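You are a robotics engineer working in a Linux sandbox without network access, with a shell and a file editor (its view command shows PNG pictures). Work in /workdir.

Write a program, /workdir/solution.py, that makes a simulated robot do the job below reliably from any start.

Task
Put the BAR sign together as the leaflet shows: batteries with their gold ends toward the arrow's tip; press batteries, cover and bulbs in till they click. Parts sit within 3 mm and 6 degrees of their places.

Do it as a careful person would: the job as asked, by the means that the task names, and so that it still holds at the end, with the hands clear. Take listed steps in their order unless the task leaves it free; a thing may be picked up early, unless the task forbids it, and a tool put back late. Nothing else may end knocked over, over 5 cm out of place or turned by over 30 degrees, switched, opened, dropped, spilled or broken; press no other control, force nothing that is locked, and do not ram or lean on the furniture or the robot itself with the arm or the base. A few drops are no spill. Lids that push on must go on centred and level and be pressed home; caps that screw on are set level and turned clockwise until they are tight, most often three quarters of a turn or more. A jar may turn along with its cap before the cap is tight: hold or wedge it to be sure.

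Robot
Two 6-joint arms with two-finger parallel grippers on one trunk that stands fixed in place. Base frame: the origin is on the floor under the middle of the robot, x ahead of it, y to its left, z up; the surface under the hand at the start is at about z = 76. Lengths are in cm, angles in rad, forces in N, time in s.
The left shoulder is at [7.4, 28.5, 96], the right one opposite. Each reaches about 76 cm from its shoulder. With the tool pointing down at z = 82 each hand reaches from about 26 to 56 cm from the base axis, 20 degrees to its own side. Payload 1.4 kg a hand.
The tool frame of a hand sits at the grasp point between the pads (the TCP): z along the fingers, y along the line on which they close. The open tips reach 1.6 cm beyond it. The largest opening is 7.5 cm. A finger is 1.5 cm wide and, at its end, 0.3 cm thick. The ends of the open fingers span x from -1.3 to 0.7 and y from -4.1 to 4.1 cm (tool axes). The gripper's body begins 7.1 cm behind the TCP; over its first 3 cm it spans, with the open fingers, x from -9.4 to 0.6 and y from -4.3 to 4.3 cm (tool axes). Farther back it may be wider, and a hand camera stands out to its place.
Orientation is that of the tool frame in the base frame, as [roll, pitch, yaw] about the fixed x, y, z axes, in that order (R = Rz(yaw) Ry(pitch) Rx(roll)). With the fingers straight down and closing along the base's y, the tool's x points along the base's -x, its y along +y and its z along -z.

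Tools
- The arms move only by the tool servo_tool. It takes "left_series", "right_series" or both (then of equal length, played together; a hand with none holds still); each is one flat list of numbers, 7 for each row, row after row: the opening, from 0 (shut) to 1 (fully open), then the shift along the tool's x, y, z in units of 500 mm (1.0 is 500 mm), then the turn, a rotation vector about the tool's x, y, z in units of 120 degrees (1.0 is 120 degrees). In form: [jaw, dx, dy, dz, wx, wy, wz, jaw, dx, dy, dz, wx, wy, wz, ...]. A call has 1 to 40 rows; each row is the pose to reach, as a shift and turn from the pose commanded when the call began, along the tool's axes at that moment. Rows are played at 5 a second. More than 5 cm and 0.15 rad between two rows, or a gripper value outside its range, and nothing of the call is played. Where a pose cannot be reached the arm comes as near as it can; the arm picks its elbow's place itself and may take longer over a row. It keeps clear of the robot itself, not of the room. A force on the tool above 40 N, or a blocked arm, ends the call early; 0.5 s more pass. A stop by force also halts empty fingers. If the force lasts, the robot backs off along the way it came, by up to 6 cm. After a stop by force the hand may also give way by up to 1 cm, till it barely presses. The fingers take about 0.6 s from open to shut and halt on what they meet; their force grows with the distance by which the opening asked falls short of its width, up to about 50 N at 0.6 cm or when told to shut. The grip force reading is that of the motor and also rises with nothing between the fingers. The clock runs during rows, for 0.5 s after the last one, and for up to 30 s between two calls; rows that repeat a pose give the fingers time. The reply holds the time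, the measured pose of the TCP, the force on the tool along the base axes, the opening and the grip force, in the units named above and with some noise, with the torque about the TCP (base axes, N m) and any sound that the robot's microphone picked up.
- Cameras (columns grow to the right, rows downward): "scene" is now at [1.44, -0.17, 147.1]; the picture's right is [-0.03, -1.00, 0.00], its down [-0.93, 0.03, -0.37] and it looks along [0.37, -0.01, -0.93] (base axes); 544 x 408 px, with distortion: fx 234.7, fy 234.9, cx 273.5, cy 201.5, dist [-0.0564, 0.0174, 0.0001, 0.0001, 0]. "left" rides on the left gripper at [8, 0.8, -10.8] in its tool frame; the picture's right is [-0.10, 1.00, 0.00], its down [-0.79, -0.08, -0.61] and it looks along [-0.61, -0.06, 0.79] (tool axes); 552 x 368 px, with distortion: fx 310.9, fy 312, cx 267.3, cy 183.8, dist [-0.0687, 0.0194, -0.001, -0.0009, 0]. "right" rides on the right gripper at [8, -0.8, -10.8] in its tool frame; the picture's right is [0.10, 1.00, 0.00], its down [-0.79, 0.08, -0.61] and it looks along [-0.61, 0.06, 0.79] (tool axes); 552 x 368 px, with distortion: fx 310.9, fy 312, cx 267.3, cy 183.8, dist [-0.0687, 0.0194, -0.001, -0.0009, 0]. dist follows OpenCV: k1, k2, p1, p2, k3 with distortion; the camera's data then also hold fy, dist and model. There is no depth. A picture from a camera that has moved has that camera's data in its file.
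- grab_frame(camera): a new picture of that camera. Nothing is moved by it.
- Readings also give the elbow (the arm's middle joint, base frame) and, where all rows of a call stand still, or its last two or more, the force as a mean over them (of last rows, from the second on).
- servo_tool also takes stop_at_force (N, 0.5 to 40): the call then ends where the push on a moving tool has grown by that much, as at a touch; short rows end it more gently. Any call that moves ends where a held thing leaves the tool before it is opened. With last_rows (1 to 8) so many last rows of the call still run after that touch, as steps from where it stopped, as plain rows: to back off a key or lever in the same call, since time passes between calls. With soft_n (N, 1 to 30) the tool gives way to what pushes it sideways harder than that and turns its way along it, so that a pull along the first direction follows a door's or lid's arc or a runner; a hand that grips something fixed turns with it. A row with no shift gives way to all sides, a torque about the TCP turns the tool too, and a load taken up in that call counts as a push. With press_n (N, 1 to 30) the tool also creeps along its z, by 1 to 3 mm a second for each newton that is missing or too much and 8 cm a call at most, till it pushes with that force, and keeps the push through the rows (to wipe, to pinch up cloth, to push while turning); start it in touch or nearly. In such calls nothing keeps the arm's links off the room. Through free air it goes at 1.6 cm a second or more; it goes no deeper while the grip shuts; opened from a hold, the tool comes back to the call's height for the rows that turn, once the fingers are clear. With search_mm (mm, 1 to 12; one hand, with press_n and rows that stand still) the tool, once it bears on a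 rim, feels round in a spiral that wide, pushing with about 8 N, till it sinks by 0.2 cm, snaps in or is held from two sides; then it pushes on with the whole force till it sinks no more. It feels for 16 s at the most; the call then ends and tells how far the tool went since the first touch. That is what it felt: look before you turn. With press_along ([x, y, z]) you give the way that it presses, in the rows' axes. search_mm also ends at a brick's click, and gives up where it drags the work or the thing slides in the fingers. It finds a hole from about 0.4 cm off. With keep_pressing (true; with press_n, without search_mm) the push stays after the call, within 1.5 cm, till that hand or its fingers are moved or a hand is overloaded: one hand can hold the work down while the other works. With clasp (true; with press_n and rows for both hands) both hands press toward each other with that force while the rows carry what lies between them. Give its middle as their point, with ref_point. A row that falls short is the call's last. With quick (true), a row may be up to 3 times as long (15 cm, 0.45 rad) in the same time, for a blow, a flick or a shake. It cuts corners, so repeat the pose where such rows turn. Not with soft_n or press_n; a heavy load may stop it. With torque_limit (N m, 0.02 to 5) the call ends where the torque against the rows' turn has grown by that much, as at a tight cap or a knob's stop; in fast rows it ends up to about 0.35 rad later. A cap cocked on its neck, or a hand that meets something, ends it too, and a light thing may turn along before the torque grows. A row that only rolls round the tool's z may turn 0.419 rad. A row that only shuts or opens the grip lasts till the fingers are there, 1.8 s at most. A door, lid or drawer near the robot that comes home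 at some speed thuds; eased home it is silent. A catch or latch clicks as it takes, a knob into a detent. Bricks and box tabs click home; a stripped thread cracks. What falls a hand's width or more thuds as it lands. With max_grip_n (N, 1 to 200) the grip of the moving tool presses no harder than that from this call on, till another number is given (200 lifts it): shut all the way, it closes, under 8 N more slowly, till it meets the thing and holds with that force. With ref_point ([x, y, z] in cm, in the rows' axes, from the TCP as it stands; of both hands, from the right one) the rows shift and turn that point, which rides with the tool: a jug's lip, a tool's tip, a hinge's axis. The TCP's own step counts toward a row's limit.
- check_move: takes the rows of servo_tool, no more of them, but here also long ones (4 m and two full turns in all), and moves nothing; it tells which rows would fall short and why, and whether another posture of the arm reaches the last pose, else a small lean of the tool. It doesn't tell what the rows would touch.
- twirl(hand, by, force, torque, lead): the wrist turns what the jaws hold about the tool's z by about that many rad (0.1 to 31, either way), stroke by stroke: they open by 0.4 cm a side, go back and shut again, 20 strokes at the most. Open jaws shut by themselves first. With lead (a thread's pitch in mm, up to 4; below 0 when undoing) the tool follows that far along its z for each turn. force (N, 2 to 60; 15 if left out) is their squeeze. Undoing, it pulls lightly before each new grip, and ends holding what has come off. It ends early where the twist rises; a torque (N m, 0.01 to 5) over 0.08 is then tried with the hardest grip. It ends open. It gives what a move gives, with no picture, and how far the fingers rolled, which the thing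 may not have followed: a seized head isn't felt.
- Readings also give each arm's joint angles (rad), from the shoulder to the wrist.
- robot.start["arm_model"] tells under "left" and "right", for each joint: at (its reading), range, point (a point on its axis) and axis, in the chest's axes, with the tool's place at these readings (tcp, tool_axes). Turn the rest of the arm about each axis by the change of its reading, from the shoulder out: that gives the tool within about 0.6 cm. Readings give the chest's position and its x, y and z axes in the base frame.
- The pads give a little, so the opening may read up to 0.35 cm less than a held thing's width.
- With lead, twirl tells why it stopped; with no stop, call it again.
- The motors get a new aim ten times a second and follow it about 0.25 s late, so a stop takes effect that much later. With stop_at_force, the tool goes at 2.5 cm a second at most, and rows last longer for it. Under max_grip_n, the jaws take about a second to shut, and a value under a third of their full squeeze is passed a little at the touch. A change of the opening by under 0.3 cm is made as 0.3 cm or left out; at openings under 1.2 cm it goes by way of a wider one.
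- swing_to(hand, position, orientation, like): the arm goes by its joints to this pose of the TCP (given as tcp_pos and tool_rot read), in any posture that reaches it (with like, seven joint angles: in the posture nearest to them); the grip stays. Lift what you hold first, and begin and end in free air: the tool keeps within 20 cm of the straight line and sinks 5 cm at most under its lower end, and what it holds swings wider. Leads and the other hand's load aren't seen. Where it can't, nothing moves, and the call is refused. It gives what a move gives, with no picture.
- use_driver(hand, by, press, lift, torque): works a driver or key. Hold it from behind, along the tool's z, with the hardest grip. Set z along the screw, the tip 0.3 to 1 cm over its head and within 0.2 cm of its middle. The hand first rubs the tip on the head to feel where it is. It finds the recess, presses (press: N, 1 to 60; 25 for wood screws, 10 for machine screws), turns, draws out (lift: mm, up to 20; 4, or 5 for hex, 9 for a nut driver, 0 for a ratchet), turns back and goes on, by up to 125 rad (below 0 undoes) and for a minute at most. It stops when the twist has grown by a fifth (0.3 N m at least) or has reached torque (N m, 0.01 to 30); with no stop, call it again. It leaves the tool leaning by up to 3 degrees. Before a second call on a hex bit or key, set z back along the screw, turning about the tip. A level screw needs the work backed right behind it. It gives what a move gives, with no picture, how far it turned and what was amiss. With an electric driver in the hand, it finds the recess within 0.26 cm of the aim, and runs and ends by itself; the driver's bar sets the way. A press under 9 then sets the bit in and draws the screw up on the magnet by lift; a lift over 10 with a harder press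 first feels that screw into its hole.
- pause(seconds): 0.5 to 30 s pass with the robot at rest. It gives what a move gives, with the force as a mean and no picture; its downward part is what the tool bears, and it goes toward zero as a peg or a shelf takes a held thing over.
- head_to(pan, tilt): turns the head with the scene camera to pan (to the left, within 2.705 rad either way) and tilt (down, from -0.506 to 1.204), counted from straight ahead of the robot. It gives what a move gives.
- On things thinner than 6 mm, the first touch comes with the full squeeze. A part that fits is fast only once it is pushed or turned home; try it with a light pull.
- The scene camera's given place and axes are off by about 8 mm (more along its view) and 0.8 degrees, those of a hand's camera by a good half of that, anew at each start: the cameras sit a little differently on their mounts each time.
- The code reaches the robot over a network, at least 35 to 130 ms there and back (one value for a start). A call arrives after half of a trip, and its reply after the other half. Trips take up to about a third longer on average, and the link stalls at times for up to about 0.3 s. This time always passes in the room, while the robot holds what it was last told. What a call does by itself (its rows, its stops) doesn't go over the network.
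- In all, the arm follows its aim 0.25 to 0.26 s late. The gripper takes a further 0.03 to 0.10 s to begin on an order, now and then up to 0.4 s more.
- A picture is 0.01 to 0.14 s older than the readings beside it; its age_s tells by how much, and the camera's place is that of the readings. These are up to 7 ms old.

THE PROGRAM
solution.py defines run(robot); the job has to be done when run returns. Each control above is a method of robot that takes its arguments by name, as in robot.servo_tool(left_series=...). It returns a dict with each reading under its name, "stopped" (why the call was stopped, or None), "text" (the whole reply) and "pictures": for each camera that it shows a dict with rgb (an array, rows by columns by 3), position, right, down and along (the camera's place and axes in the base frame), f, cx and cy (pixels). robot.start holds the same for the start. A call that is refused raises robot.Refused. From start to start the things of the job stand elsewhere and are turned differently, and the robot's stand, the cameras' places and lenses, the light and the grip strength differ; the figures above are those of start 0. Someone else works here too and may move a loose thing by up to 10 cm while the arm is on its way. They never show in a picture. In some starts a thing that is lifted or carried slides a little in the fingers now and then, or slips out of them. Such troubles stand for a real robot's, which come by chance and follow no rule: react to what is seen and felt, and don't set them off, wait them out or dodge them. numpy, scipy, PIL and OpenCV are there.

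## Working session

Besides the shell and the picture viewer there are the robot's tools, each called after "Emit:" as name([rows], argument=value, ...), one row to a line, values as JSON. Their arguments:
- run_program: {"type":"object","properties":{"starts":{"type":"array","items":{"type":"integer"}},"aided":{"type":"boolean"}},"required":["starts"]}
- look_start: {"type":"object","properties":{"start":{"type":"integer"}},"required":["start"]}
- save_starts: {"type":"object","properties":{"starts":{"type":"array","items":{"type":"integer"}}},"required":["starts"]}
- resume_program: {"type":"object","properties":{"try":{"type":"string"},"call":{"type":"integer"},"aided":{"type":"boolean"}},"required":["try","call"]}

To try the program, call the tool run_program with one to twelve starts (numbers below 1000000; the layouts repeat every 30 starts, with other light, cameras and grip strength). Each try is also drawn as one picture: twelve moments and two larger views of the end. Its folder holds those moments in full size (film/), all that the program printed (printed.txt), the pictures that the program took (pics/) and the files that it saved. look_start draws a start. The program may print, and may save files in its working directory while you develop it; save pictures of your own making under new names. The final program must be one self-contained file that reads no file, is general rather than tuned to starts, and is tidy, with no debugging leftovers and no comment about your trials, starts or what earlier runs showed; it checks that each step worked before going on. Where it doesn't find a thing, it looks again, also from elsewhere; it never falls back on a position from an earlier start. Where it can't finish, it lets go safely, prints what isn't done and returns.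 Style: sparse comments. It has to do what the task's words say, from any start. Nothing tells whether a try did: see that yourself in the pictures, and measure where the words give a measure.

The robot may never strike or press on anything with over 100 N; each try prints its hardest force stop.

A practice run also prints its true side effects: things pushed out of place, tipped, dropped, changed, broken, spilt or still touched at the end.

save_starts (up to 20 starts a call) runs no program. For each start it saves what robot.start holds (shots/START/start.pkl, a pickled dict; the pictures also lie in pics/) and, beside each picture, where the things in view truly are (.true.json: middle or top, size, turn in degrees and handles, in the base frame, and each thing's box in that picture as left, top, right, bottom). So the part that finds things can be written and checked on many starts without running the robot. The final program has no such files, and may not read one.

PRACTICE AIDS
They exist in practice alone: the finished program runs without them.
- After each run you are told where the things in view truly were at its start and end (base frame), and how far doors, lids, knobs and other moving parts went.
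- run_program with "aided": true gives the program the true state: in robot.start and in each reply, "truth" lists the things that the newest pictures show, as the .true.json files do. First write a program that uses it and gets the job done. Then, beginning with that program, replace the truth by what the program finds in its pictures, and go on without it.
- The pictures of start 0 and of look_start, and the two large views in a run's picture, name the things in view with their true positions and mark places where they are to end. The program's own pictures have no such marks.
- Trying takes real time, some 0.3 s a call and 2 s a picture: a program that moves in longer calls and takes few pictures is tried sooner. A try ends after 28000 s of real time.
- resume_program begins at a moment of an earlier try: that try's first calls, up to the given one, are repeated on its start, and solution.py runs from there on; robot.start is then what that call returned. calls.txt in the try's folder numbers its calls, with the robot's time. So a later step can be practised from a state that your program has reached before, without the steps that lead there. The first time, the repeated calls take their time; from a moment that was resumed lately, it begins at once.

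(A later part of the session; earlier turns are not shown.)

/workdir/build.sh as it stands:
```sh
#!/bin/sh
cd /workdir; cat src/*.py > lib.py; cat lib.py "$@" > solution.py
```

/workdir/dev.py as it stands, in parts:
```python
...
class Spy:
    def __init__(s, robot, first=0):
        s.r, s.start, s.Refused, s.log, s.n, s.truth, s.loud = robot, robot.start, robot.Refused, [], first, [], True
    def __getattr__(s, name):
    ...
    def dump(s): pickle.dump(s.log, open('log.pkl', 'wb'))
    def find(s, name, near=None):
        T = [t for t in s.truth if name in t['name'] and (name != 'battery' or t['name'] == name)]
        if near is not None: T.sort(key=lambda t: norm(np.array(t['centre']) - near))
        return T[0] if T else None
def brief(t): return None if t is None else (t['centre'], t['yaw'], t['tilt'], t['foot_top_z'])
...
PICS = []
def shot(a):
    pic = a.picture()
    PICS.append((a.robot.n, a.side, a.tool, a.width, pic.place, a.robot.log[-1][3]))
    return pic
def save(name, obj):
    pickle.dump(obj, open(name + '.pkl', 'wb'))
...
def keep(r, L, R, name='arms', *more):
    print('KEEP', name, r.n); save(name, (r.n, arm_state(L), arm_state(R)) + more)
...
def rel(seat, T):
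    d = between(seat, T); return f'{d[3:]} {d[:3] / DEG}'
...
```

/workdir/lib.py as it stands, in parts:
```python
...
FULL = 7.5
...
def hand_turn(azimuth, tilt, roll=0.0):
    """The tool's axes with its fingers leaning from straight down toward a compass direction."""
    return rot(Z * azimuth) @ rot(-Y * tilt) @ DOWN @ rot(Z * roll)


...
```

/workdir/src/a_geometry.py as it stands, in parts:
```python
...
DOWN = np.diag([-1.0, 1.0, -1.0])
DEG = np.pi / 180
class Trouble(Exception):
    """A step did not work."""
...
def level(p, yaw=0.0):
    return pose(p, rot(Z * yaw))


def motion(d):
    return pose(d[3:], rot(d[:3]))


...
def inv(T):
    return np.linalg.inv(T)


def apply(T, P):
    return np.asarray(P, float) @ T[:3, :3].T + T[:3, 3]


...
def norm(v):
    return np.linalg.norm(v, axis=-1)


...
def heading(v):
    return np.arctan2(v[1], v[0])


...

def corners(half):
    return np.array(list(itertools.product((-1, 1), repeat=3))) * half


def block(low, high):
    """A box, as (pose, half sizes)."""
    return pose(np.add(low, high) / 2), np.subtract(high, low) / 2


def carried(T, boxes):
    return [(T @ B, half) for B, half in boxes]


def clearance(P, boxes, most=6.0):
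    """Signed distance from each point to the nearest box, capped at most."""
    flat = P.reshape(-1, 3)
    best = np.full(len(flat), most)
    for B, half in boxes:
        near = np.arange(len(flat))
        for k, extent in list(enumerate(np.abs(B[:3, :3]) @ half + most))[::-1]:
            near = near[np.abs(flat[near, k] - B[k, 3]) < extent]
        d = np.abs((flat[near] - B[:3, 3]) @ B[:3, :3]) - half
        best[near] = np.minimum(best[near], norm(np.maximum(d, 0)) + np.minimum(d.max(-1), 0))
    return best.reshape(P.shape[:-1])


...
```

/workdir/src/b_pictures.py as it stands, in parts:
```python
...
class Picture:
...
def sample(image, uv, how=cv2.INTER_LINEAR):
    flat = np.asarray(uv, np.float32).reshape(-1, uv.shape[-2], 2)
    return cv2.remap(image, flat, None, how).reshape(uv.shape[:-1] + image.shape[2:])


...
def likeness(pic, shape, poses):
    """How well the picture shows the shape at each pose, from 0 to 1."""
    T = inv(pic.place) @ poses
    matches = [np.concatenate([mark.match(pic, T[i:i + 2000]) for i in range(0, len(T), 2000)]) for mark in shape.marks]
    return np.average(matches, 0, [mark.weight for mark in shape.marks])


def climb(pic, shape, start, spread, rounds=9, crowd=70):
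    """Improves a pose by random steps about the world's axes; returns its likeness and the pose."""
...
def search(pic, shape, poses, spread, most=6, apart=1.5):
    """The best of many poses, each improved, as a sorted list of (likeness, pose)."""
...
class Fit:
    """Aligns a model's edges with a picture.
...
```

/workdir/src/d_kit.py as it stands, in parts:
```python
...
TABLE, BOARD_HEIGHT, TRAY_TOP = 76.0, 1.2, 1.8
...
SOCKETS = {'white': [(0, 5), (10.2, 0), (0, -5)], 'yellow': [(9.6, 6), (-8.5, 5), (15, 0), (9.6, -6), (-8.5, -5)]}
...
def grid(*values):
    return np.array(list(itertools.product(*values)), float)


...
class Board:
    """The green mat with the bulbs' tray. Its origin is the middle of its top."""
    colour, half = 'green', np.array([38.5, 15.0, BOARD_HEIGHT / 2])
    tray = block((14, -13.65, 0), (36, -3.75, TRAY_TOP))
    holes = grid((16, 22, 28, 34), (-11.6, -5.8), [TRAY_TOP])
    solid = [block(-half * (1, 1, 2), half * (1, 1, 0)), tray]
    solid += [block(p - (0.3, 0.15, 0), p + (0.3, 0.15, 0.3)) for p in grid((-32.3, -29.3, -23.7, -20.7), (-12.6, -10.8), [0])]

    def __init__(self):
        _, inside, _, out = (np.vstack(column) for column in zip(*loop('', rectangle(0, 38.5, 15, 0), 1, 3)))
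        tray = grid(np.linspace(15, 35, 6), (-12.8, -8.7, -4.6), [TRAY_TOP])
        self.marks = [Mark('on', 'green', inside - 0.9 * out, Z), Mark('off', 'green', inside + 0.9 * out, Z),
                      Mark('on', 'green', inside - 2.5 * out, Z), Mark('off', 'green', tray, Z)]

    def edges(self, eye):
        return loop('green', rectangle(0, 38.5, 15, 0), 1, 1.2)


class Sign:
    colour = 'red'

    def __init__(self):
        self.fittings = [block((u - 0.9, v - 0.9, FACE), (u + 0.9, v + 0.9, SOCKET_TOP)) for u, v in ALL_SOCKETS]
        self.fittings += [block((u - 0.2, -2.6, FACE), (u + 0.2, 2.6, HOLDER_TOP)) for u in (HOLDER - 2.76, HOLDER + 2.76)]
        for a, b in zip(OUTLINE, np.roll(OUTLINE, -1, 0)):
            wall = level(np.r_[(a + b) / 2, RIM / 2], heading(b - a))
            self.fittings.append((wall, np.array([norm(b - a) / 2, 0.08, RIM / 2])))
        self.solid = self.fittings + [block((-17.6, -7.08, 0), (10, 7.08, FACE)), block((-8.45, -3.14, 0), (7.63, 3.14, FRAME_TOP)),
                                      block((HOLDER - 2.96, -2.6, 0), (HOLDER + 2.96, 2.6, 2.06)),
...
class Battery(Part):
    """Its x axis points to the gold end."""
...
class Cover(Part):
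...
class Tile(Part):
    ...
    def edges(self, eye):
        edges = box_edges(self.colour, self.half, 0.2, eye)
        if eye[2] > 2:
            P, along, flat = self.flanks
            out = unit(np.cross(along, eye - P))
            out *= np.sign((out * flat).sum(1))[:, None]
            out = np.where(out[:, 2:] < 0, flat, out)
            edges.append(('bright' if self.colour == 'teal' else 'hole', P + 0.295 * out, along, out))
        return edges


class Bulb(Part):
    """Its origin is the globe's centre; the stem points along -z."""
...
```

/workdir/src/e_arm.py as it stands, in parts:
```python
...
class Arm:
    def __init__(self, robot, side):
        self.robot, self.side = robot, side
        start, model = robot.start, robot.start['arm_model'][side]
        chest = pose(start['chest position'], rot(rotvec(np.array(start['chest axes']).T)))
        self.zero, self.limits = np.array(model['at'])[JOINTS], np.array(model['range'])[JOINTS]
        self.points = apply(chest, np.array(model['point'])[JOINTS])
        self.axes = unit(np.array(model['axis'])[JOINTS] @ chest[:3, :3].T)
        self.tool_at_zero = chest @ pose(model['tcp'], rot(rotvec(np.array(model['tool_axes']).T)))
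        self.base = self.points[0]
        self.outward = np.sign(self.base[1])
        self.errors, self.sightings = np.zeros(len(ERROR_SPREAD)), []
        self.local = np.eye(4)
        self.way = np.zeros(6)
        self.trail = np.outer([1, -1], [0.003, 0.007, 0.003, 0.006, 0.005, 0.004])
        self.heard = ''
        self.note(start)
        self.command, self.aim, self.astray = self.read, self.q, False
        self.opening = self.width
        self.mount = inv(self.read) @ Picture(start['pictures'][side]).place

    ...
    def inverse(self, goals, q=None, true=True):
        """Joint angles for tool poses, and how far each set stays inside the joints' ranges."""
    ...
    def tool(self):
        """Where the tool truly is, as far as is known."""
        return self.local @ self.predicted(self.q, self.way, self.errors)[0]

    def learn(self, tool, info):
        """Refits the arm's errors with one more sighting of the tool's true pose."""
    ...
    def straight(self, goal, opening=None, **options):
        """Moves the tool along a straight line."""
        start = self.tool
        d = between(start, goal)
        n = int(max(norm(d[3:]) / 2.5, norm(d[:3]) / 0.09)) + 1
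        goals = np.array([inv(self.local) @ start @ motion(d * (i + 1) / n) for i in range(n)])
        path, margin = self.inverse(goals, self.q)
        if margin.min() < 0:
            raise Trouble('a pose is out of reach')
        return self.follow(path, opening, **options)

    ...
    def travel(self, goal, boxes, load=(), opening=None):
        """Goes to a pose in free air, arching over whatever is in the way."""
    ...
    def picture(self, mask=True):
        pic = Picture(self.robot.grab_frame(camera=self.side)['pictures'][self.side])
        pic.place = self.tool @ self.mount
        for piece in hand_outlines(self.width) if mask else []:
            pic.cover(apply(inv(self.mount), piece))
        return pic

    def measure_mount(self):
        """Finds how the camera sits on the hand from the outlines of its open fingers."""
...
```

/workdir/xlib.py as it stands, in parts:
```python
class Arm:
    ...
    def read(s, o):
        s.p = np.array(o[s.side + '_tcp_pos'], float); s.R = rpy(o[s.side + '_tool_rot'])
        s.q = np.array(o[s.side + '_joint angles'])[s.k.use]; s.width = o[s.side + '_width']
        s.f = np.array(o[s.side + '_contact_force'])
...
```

```bash
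cd /workdir && cat > src/f_room.py <<'E'
# ---------------------------------------------------------------- what is where

class Room:
    """Both arms, and what is known of the things on the table."""

    def __init__(self, robot):
        self.robot = robot
        self.arms = [Arm(robot, 'left'), Arm(robot, 'right')]
        self.board, self.sign, self.eye = Board(), Sign(), None
        self.parts = [Battery(), Battery(), Cover(), Tile('B', 'cream'), Tile('A', 'yellow'), Tile('R', 'teal')]
        self.parts += [Bulb(colour) for colour, places in SOCKETS.items() for _ in places]

    def boxes(self, *skipped):
        boxes = [block((15, -120, TABLE - 10), (130, 120, TABLE))]
        for thing in [self.board, self.sign] + self.parts:
            if thing.pose is not None and thing not in skipped:
                boxes += carried(thing.pose, thing.solid)
        return boxes

    def park(self, arm):
        home = pose((20, 48 * arm.outward, TABLE + 23), DOWN)
        if norm(arm.tool[:3, 3] - home[:3, 3]) > 4:
            arm.travel(home, self.boxes(), opening=FULL)

    def use(self, arm):
        for other in self.arms:
            if other is not arm:
                self.park(other)
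        return arm

    def scene(self):
        """A picture from the head, with the arms out of the way."""
        self.use(None)
        pic = Picture(self.robot.grab_frame(camera='scene')['pictures']['scene'])
        if self.eye is not None:
            pic.place = self.eye
        return pic

    def find_board(self):
        """The board, level and at its known height, fixes the head camera's place."""
        for pan, tilt in ((0, 0.95), (0, 1.1), (0.3, 0.9), (-0.3, 0.9)):
            self.robot.head_to(pan=pan, tilt=tilt)
            pic = self.scene()
            top = TABLE + BOARD_HEIGHT
            places = grid(np.arange(40, 80, 1.5), np.arange(-35, 35, 1.5), np.arange(-110, -69, 4) * DEG)
            for score, guess in search(pic, self.board, np.array([level((x, y, top), a) for x, y, a in places]), (0, 0, 0.03, 1, 1, 0), 2):
                fit = Fit(pic, guess, self.board.edges, [0.014] * 3 + [1.2] * 3, [5, 4, 3, 2], pivot=pic.place)
                if fit.share > 0.45:
                    self.board.pose = flat(fit.pose, top)
                    self.eye = self.board.pose @ inv(fit.pose) @ pic.place
                    pic.place = self.eye
                    return pic
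        raise Trouble('the board is not in sight')

    def find_sign(self, pic):
        places = grid(np.arange(-36, 20, 1.5), np.arange(-15, 13, 1.5), np.arange(-40, 41, 5) * DEG)
        poses = np.array([self.board.pose @ level((x, y, 0), a) for x, y, a in places])
        for score, guess in search(pic, self.sign, poses, (0, 0, 0.05, 1, 1, 0), 2):
            if score > 0.72:
                return guess
        raise Trouble('the sign is not in sight')

    def see_sign(self, arm, pic, rough=False):
        """Fits the sign in a hand camera's picture. With rough, the arm may be far from where it is thought to be."""
        start, boxes = None, self.boxes(self.board, self.sign)[1:] + carried(self.sign.pose, self.sign.fittings)
        if rough:
            steps = grid(np.arange(-6, 6.1, 1), np.arange(-6, 6.1, 1), np.arange(-9, 10, 3) * DEG)
            poses = np.array([self.sign.pose @ level((x, y, 0), a) for x, y, a in steps])
            start = climb(pic, self.sign, poses[likeness(pic, self.sign, poses).argmax()], [0.04] * 3 + [0.8] * 3, 14)[1]
        return Fit(pic, self.sign.pose, self.sign.edges, [0.05] * 3 + [2] * 3, [20, 14, 10, 7, 4, 2, 2] if rough else [12, 8, 5, 3, 2],
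                   boxes, pivot=arm.tool, start=start)

    def calibrate(self, arm):
        """Learns the arm's errors from several views of the sign."""
        self.use(arm)
        views = {'left': [(0, -6, 14, -10, 20, 0), (-9, -4, 9, 0, 25, 0), (9, -5, 10, -20, 25, 0), (-13, -4, 8, 0, 20, 80), (-4, -12, 9, 0, 5, -40)],
                 'right': [(15, -7, 14, 35, 22, 0), (10, -11, 11, 50, 20, 0), (17, -5, 8, 35, 28, 0), (23, -8, 7, 70, 25, 0), (18, -13, 9, 40, 5, 40)]}
        for u, v, z, azimuth, tilt, roll in views[arm.side]:
            place = apply(self.sign.pose, (u, v, z))
            goals = np.array([pose(place, hand_turn(azimuth * DEG, (tilt + more) * DEG, roll * DEG)) for more in range(0, 31, 5)])
            reached = arm.inverse(goals)[1] > 0.25
            if reached.any():
                arm.travel(goals[reached.argmax()], self.boxes())
                fit = self.see_sign(arm, arm.picture(), len(arm.sightings) < 2)
                if fit.share > 0.5 and fit.count > 60:
                    arm.learn(self.sign.pose @ inv(fit.pose) @ arm.tool, fit.info)
        return len(arm.sightings) >= 3


E
python3 - <<'E'
s=open('/workdir/src/a_geometry.py').read()
s=s.replace('''def corners(half):''','''def flat(T, height):
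    return level((T[0, 3], T[1, 3], height), heading(T[:3, 0]))


def corners(half):''')
open('/workdir/src/a_geometry.py','w').write(s)
s=open('/workdir/src/d_kit.py').read()
s=s.replace("""    colour, half = 'green', np.array([38.5, 15.0, BOARD_HEIGHT / 2])
""","""    pose, half = None, np.array([38.5, 15.0, BOARD_HEIGHT / 2])
""").replace("""    solid = [block(-half * (1, 1, 2), half * (1, 1, 0)), tray]
""","""    backdrop = block((-70, 18, 4), (70, 40, 30))
    solid = [block(-half * (1, 1, 2), half * (1, 1, 0)), tray, backdrop]
""").replace("""class Sign:
    colour = 'red'
""","""class Sign:
    pose = None
""")
open('/workdir/src/d_kit.py','w').write(s)
s=open('/workdir/src/e_arm.py').read()
s=s.replace("        self.local = np.eye(4)\n","").replace("self.local @ self.predicted","self.predicted").replace("inv(self.local) @ start","start")
open('/workdir/src/e_arm.py','w').write(s)
s=open('/workdir/src/a_geometry.py').read()
s=s.replace("    flat = P.reshape(-1, 3)\n    best = np.full(len(flat), most)","    Q = P.reshape(-1, 3)\n    best = np.full(len(Q), most)").replace("near = np.arange(len(flat))","near = np.arange(len(Q))").replace("np.abs(flat[near, k]","np.abs(Q[near, k]").replace("(flat[near] -","(Q[near] -")
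open('/workdir/src/a_geometry.py','w').write(s)
s=open('/workdir/src/b_pictures.py').read()
s=s.replace("    flat = np.asarray(uv, np.float32).reshape(-1, uv.shape[-2], 2)\n    return cv2.remap(image, flat,","    rows = np.asarray(uv, np.float32).reshape(-1, uv.shape[-2], 2)\n    return cv2.remap(image, rows,")
open('/workdir/src/b_pictures.py','w').write(s)
s=open('/workdir/src/d_kit.py').read()
s=s.replace("P, along, flat = self.flanks","P, along, side = self.flanks").replace("(out * flat)","(out * side)").replace("< 0, flat, out)","< 0, side, out)")
open('/workdir/src/d_kit.py','w').write(s)
E
grep -n "local" src/*.py; cat > x.py <<'E'
def main(r):
    r.loud = False
    room = Room(r)
    print('mount', [a.measure_mount() for a in room.arms])
    pic = room.find_board()
    PICS.append((r.n, 'scene', np.eye(4), 0, pic.place, r.log[-1][3]))
    room.sign.pose = room.find_sign(pic)
    tb, ts = r.find('board'), r.find('arrow')
    print('board', room.board.pose[:3, 3], heading(room.board.pose[:3, 0]) / DEG, brief(tb), 'sign', rel(room.board.pose, room.sign.pose))
    see = room.see_sign
    def spy_see(arm, pic, rough=False):
        f = see(arm, pic, rough)
        PICS.append((r.n, arm.side, arm.tool, arm.width, pic.place, r.log[-1][3]))
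        print('  sight', r.n, arm.tool[:3, 3], f.count, round(f.share, 2), 'miss', f.motion[3:], f.motion[:3] / DEG, 'sd', f.spread[3:])
        return f
    room.see_sign = spy_see
    W = room.board.pose @ inv(level(np.r_[tb['centre'][:2], 77.2], tb['yaw'] * DEG))
    truth = list(r.truth)
    save('world', (room.board.pose, room.sign.pose, W, truth))
    def view(a, p, back):
        p = apply(W, p); az = heading(p - a.base)
        G = np.array([pose(p, hand_turn(az, t * DEG)) @ pose((0, 0, -back)) for t in range(10, 51, 5)])
        ok = a.inverse(G)[1] > .2
        if ok.any():
            a.travel(G[ok.argmax()], room.boxes() + [block((30, -60, 70), (80, -5, 82))] * (a.side == 'right')); shot(a)
        else: print('no view', p)
    L, R = room.arms
    print('left', room.calibrate(L))
    for t in truth:
        if t['name'] == 'battery': view(L, t['centre'], 7)
    print('right', room.calibrate(R))
    view(R, apply(inv(W) @ room.board.pose, (24, -2, 0)), 16)
    for t in truth:
        if 'tile' in t['name'] or 'cover' in t['name']: view(R, t['centre'], 9)
    view(R, apply(inv(W) @ room.board.pose, (22, -9, 3)), 7)
    keep(r, L, R)
E
./build.sh dev.py x.py
```

```text
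(no output)
```

Emit:
run_program(starts=[1,2,5], aided=true)

```text
start 1: the program crashed; ended at 6 s after 5 calls; force stops 0; side effects: none; picture: runs/015_start1/film.png
truly, at the start (base frame, cm): cream letter tile middle [64.0, -18.9, 78.2], turned -102.0 degrees; yellow letter tile middle [72.0, -14.2, 78.2], turned 94.0 degrees; teal letter tile middle [63.6, -32.8, 78.2], turned 106.0 degrees; yellow globe bulb middle [48.9, -16.5, 79.9], turned -90.0 degrees; yellow globe bulb middle [54.7, -16.5, 79.9], turned -90.0 degrees; white globe bulb middle [48.9, -28.5, 79.9], turned -90.0 degrees; white globe bulb middle [54.7, -28.5, 79.9], turned -90.0 degrees; yellow globe bulb middle [54.7, -22.5, 79.9], turned -90.0 degrees; yellow globe bulb middle [54.7, -34.5, 79.9], turned -90.0 degrees; white globe bulb middle [48.9, -34.5, 79.9], turned -90.0 degrees; yellow globe bulb middle [48.9, -22.5, 79.9], turned -90.0 degrees; battery middle [42.7, 15.1, 76.7], turned -28.0 degrees; battery middle [45.5, 30.6, 77.9], turned 145.0 degrees; battery cover middle [76.8, -33.9, 77.9], turned 85.0 degrees; blunt pencil middle [47.5, -60.1, 76.4], turned -91.0 degrees; blunt pencil middle [49.7, -60.1, 76.4], turned -90.0 degrees
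truly, at the end (base frame, cm): cream letter tile middle [64.0, -18.9, 78.2], turned -102.0 degrees; yellow letter tile middle [72.0, -14.2, 78.2], turned 94.0 degrees; teal letter tile middle [63.6, -32.8, 78.2], turned 106.0 degrees; yellow globe bulb middle [48.9, -16.5, 79.9], turned -90.0 degrees; yellow globe bulb middle [54.7, -16.5, 79.9], turned -90.0 degrees; white globe bulb middle [48.9, -28.5, 79.9], turned -90.0 degrees; white globe bulb middle [54.7, -28.5, 79.9], turned -90.0 degrees; yellow globe bulb middle [54.7, -22.5, 79.9], turned -90.0 degrees; yellow globe bulb middle [54.7, -34.5, 79.9], turned -90.0 degrees; white globe bulb middle [48.9, -34.5, 79.9], turned -90.0 degrees; yellow globe bulb middle [48.9, -22.5, 79.9], turned -90.0 degrees; battery middle [42.7, 15.1, 76.7], turned -28.0 degrees; battery middle [45.5, 30.6, 77.9], turned 145.0 degrees; battery cover middle [76.8, -33.9, 77.9], turned 85.0 degrees; blunt pencil middle [47.5, -60.1, 76.4], turned -91.0 degrees; teal t-shirt middle [34.1, 73.9, 79.1], its own corners (two of the hem, then the upper outer ends) [[30.9, 72.8, 76.9], [33.5, 72.1, 76.1], [39.9, 65.3, 76.1], [31.4, 83.9, 76.2]], the middle of its top edge [38.5, 75.6, 76.2], 21% lying open
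mount [True, True]
board [60.36  0.81 77.2 ] -89.9332807559585 None sign [-20.56   0.58   0.  ] [ 0.    0.   -0.44]
Traceback (most recent call last):
  File "solution.py", line 1008, in run
    try: main(spy)
         ~~~~^^^^^
  File "solution.py", line 1047, in main
    W = room.board.pose @ inv(level(np.r_[tb['centre'][:2], 77.2], tb['yaw'] * DEG))
                                          ~~^^^^^^^^^^
TypeError: 'NoneType' object is not subscriptable

start 2: the program crashed; ended at 9 s after 6 calls; force stops 0; side effects: none; picture: runs/015_start2/film.png
truly, at the start (base frame, cm): cream letter tile middle [56.7, -32.0, 78.2], turned -90.0 degrees; yellow letter tile middle [62.4, -23.8, 78.2], turned 58.0 degrees; teal letter tile middle [57.9, -41.6, 78.2], turned -141.0 degrees; yellow globe bulb middle [43.9, -21.5, 79.9], turned -90.0 degrees; yellow globe bulb middle [49.7, -21.5, 79.9], turned -90.0 degrees; white globe bulb middle [43.9, -33.5, 79.9], turned -90.0 degrees; white globe bulb middle [49.7, -33.5, 79.9], turned -90.0 degrees; yellow globe bulb middle [49.7, -27.5, 79.9], turned -90.0 degrees; yellow globe bulb middle [49.7, -39.5, 79.9], turned -90.0 degrees; white globe bulb middle [43.9, -39.5, 79.9], turned -90.0 degrees; yellow globe bulb middle [43.9, -27.5, 79.9], turned -90.0 degrees; battery middle [43.7, 17.0, 77.9], turned -90.0 degrees; battery middle [35.5, 22.1, 76.7], turned 91.0 degrees; battery cover middle [69.8, -40.9, 78.2], turned -80.0 degrees; green project board middle [55.5, -5.5, 77.5], turned -90.0 degrees; arrow sign middle [56.0, 14.9, 78.8], turned -90.0 degrees
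truly, at the end (base frame, cm): cream letter tile middle [56.7, -32.0, 78.2], turned -90.0 degrees; yellow letter tile middle [62.4, -23.8, 78.2], turned 58.0 degrees; teal letter tile middle [57.9, -41.6, 78.2], turned -141.0 degrees; yellow globe bulb middle [43.9, -21.5, 79.9], turned -90.0 degrees; yellow globe bulb middle [49.7, -21.5, 79.9], turned -90.0 degrees; white globe bulb middle [43.9, -33.5, 79.9], turned -90.0 degrees; white globe bulb middle [49.7, -33.5, 79.9], turned -90.0 degrees; yellow globe bulb middle [49.7, -27.5, 79.9], turned -90.0 degrees; yellow globe bulb middle [49.7, -39.5, 79.9], turned -90.0 degrees; white globe bulb middle [43.9, -39.5, 79.9], turned -90.0 degrees; yellow globe bulb middle [43.9, -27.5, 79.9], turned -90.0 degrees; battery middle [43.7, 17.0, 77.9], turned -90.0 degrees; battery middle [35.5, 22.1, 76.7], turned 91.0 degrees; battery cover middle [69.8, -40.9, 78.2], turned -80.0 degrees; teal t-shirt middle [29.1, 68.9, 79.1], its own corners (two of the hem, then the upper outer ends) [[25.9, 67.8, 76.9], [28.5, 67.1, 76.1], [34.9, 60.3, 76.1], [26.4, 78.9, 76.2]], the middle of its top edge [33.5, 70.6, 76.2], 21% lying open; blunt pencil middle [42.5, -65.1, 76.4], turned -91.0 degrees
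mount [True, True]
board [56.14 -7.77 77.2 ] -89.95131063005122 None sign [-20.87   0.56   0.  ] [ 0.    0.   -0.33]
Traceback (most recent call last):
  File "solution.py", line 1008, in run
    try: main(spy)
         ~~~~^^^^^
  File "solution.py", line 1047, in main
    W = room.board.pose @ inv(level(np.r_[tb['centre'][:2], 77.2], tb['yaw'] * DEG))
                                          ~~^^^^^^^^^^
TypeError: 'NoneType' object is not subscriptable

start 5: the program crashed; ended at 9 s after 6 calls; force stops 0; side effects: none; picture: runs/015_start5/film.png
truly, at the start (base frame, cm): cream letter tile middle [71.3, -33.0, 78.2], turned -177.0 degrees; yellow letter tile middle [62.3, -27.9, 78.2], turned 156.0 degrees; teal letter tile middle [61.7, -45.0, 78.2], turned -90.0 degrees; yellow globe bulb middle [48.9, -26.5, 79.9], turned -90.0 degrees; yellow globe bulb middle [54.7, -26.5, 79.9], turned -90.0 degrees; white globe bulb middle [48.9, -38.5, 79.9], turned -90.0 degrees; white globe bulb middle [54.7, -38.5, 79.9], turned -90.0 degrees; yellow globe bulb middle [54.7, -32.5, 79.9], turned -90.0 degrees; yellow globe bulb middle [54.7, -44.5, 79.9], turned -90.0 degrees; white globe bulb middle [48.9, -44.5, 79.9], turned -90.0 degrees; yellow globe bulb middle [48.9, -32.5, 79.9], turned -90.0 degrees; battery middle [48.7, 12.0, 77.9], turned -90.0 degrees; battery middle [43.3, 17.5, 76.7], turned 85.0 degrees; battery cover middle [70.1, -49.5, 78.1], turned -4.0 degrees; arrow sign middle [61.0, 9.9, 78.8], turned -90.0 degrees; green project board middle [60.5, -10.5, 77.5], turned -90.0 degrees
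truly, at the end (base frame, cm): cream letter tile middle [71.3, -33.0, 78.2], turned -177.0 degrees; yellow letter tile middle [62.3, -27.9, 78.2], turned 156.0 degrees; teal letter tile middle [61.7, -45.0, 78.2], turned -90.0 degrees; yellow globe bulb middle [48.9, -26.5, 79.9], turned -90.0 degrees; yellow globe bulb middle [54.7, -26.5, 79.9], turned -90.0 degrees; white globe bulb middle [48.9, -38.5, 79.9], turned -90.0 degrees; white globe bulb middle [54.7, -38.5, 79.9], turned -90.0 degrees; yellow globe bulb middle [54.7, -32.5, 79.9], turned -90.0 degrees; yellow globe bulb middle [54.7, -44.5, 79.9], turned -90.0 degrees; white globe bulb middle [48.9, -44.5, 79.9], turned -90.0 degrees; yellow globe bulb middle [48.9, -32.5, 79.9], turned -90.0 degrees; battery middle [48.7, 12.0, 77.9], turned -90.0 degrees; battery middle [43.3, 17.5, 76.7], turned 85.0 degrees; battery cover middle [70.1, -49.5, 78.1], turned -4.0 degrees; teal t-shirt middle [34.1, 63.9, 79.1], its own corners (two of the hem, then the upper outer ends) [[30.9, 62.8, 76.9], [33.5, 62.1, 76.1], [39.9, 55.3, 76.1], [31.4, 73.9, 76.2]], the middle of its top edge [38.5, 65.6, 76.2], 21% lying open; blunt pencil middle [47.5, -70.1, 76.4], turned -91.0 degrees
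mount [True, True]
board [ 61.29 -12.04  77.2 ] -89.65530261995337 None sign [-20.55   0.44   0.  ] [ 0.    0.   -0.18]
Traceback (most recent call last):
  File "solution.py", line 1008, in run
    try: main(spy)
         ~~~~^^^^^
  File "solution.py", line 1047, in main
    W = room.board.pose @ inv(level(np.r_[tb['centre'][:2], 77.2], tb['yaw'] * DEG))
                                          ~~^^^^^^^^^^
TypeError: 'NoneType' object is not subscriptable
```

```bash
cd /workdir && python3 - <<'E'
s=open('dev.py').read()
s=s.replace("""    try: main(spy)
    finally: spy.dump(); save('pics', PICS)""","""    out, sys.stdout = sys.stdout, open('out.txt', 'w', buffering=1)
    try: main(spy)
    except Exception:
        import traceback; traceback.print_exc(file=sys.stdout); print('EXC', traceback.format_exc()[-300:], file=out)
    finally: spy.dump(); save('pics', PICS); sys.stdout = out""")
s+='''
def true_board(truth):
    B = np.array([t['centre'] for t in truth if 'bulb' in t['name']])
    return level((B[:, 0].min() + 11.6, B[:, 1].max() + 16, 77.2), -np.pi / 2)
'''
s=s.replace("s.r, s.start, s.Refused, s.log, s.n, s.truth, s.loud = robot, robot.start, robot.Refused, [], first, [], True","s.r, s.start, s.Refused, s.log, s.n, s.truth, s.loud = robot, robot.start, robot.Refused, [], first, robot.start.get('truth') or [], True")
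open('dev.py','w').write(s)
s=open('x.py').read()
s=s.replace("    tb, ts = r.find('board'), r.find('arrow')\n","    truth = list(r.truth); TB = true_board(truth)\n").replace("brief(tb)","TB[:3, 3]").replace("inv(level(np.r_[tb['centre'][:2], 77.2], tb['yaw'] * DEG))","inv(TB)").replace("    truth = list(r.truth)\n","")
open('x.py','w').write(s)
E
./build.sh dev.py x.py
```

```text
(no output)
```

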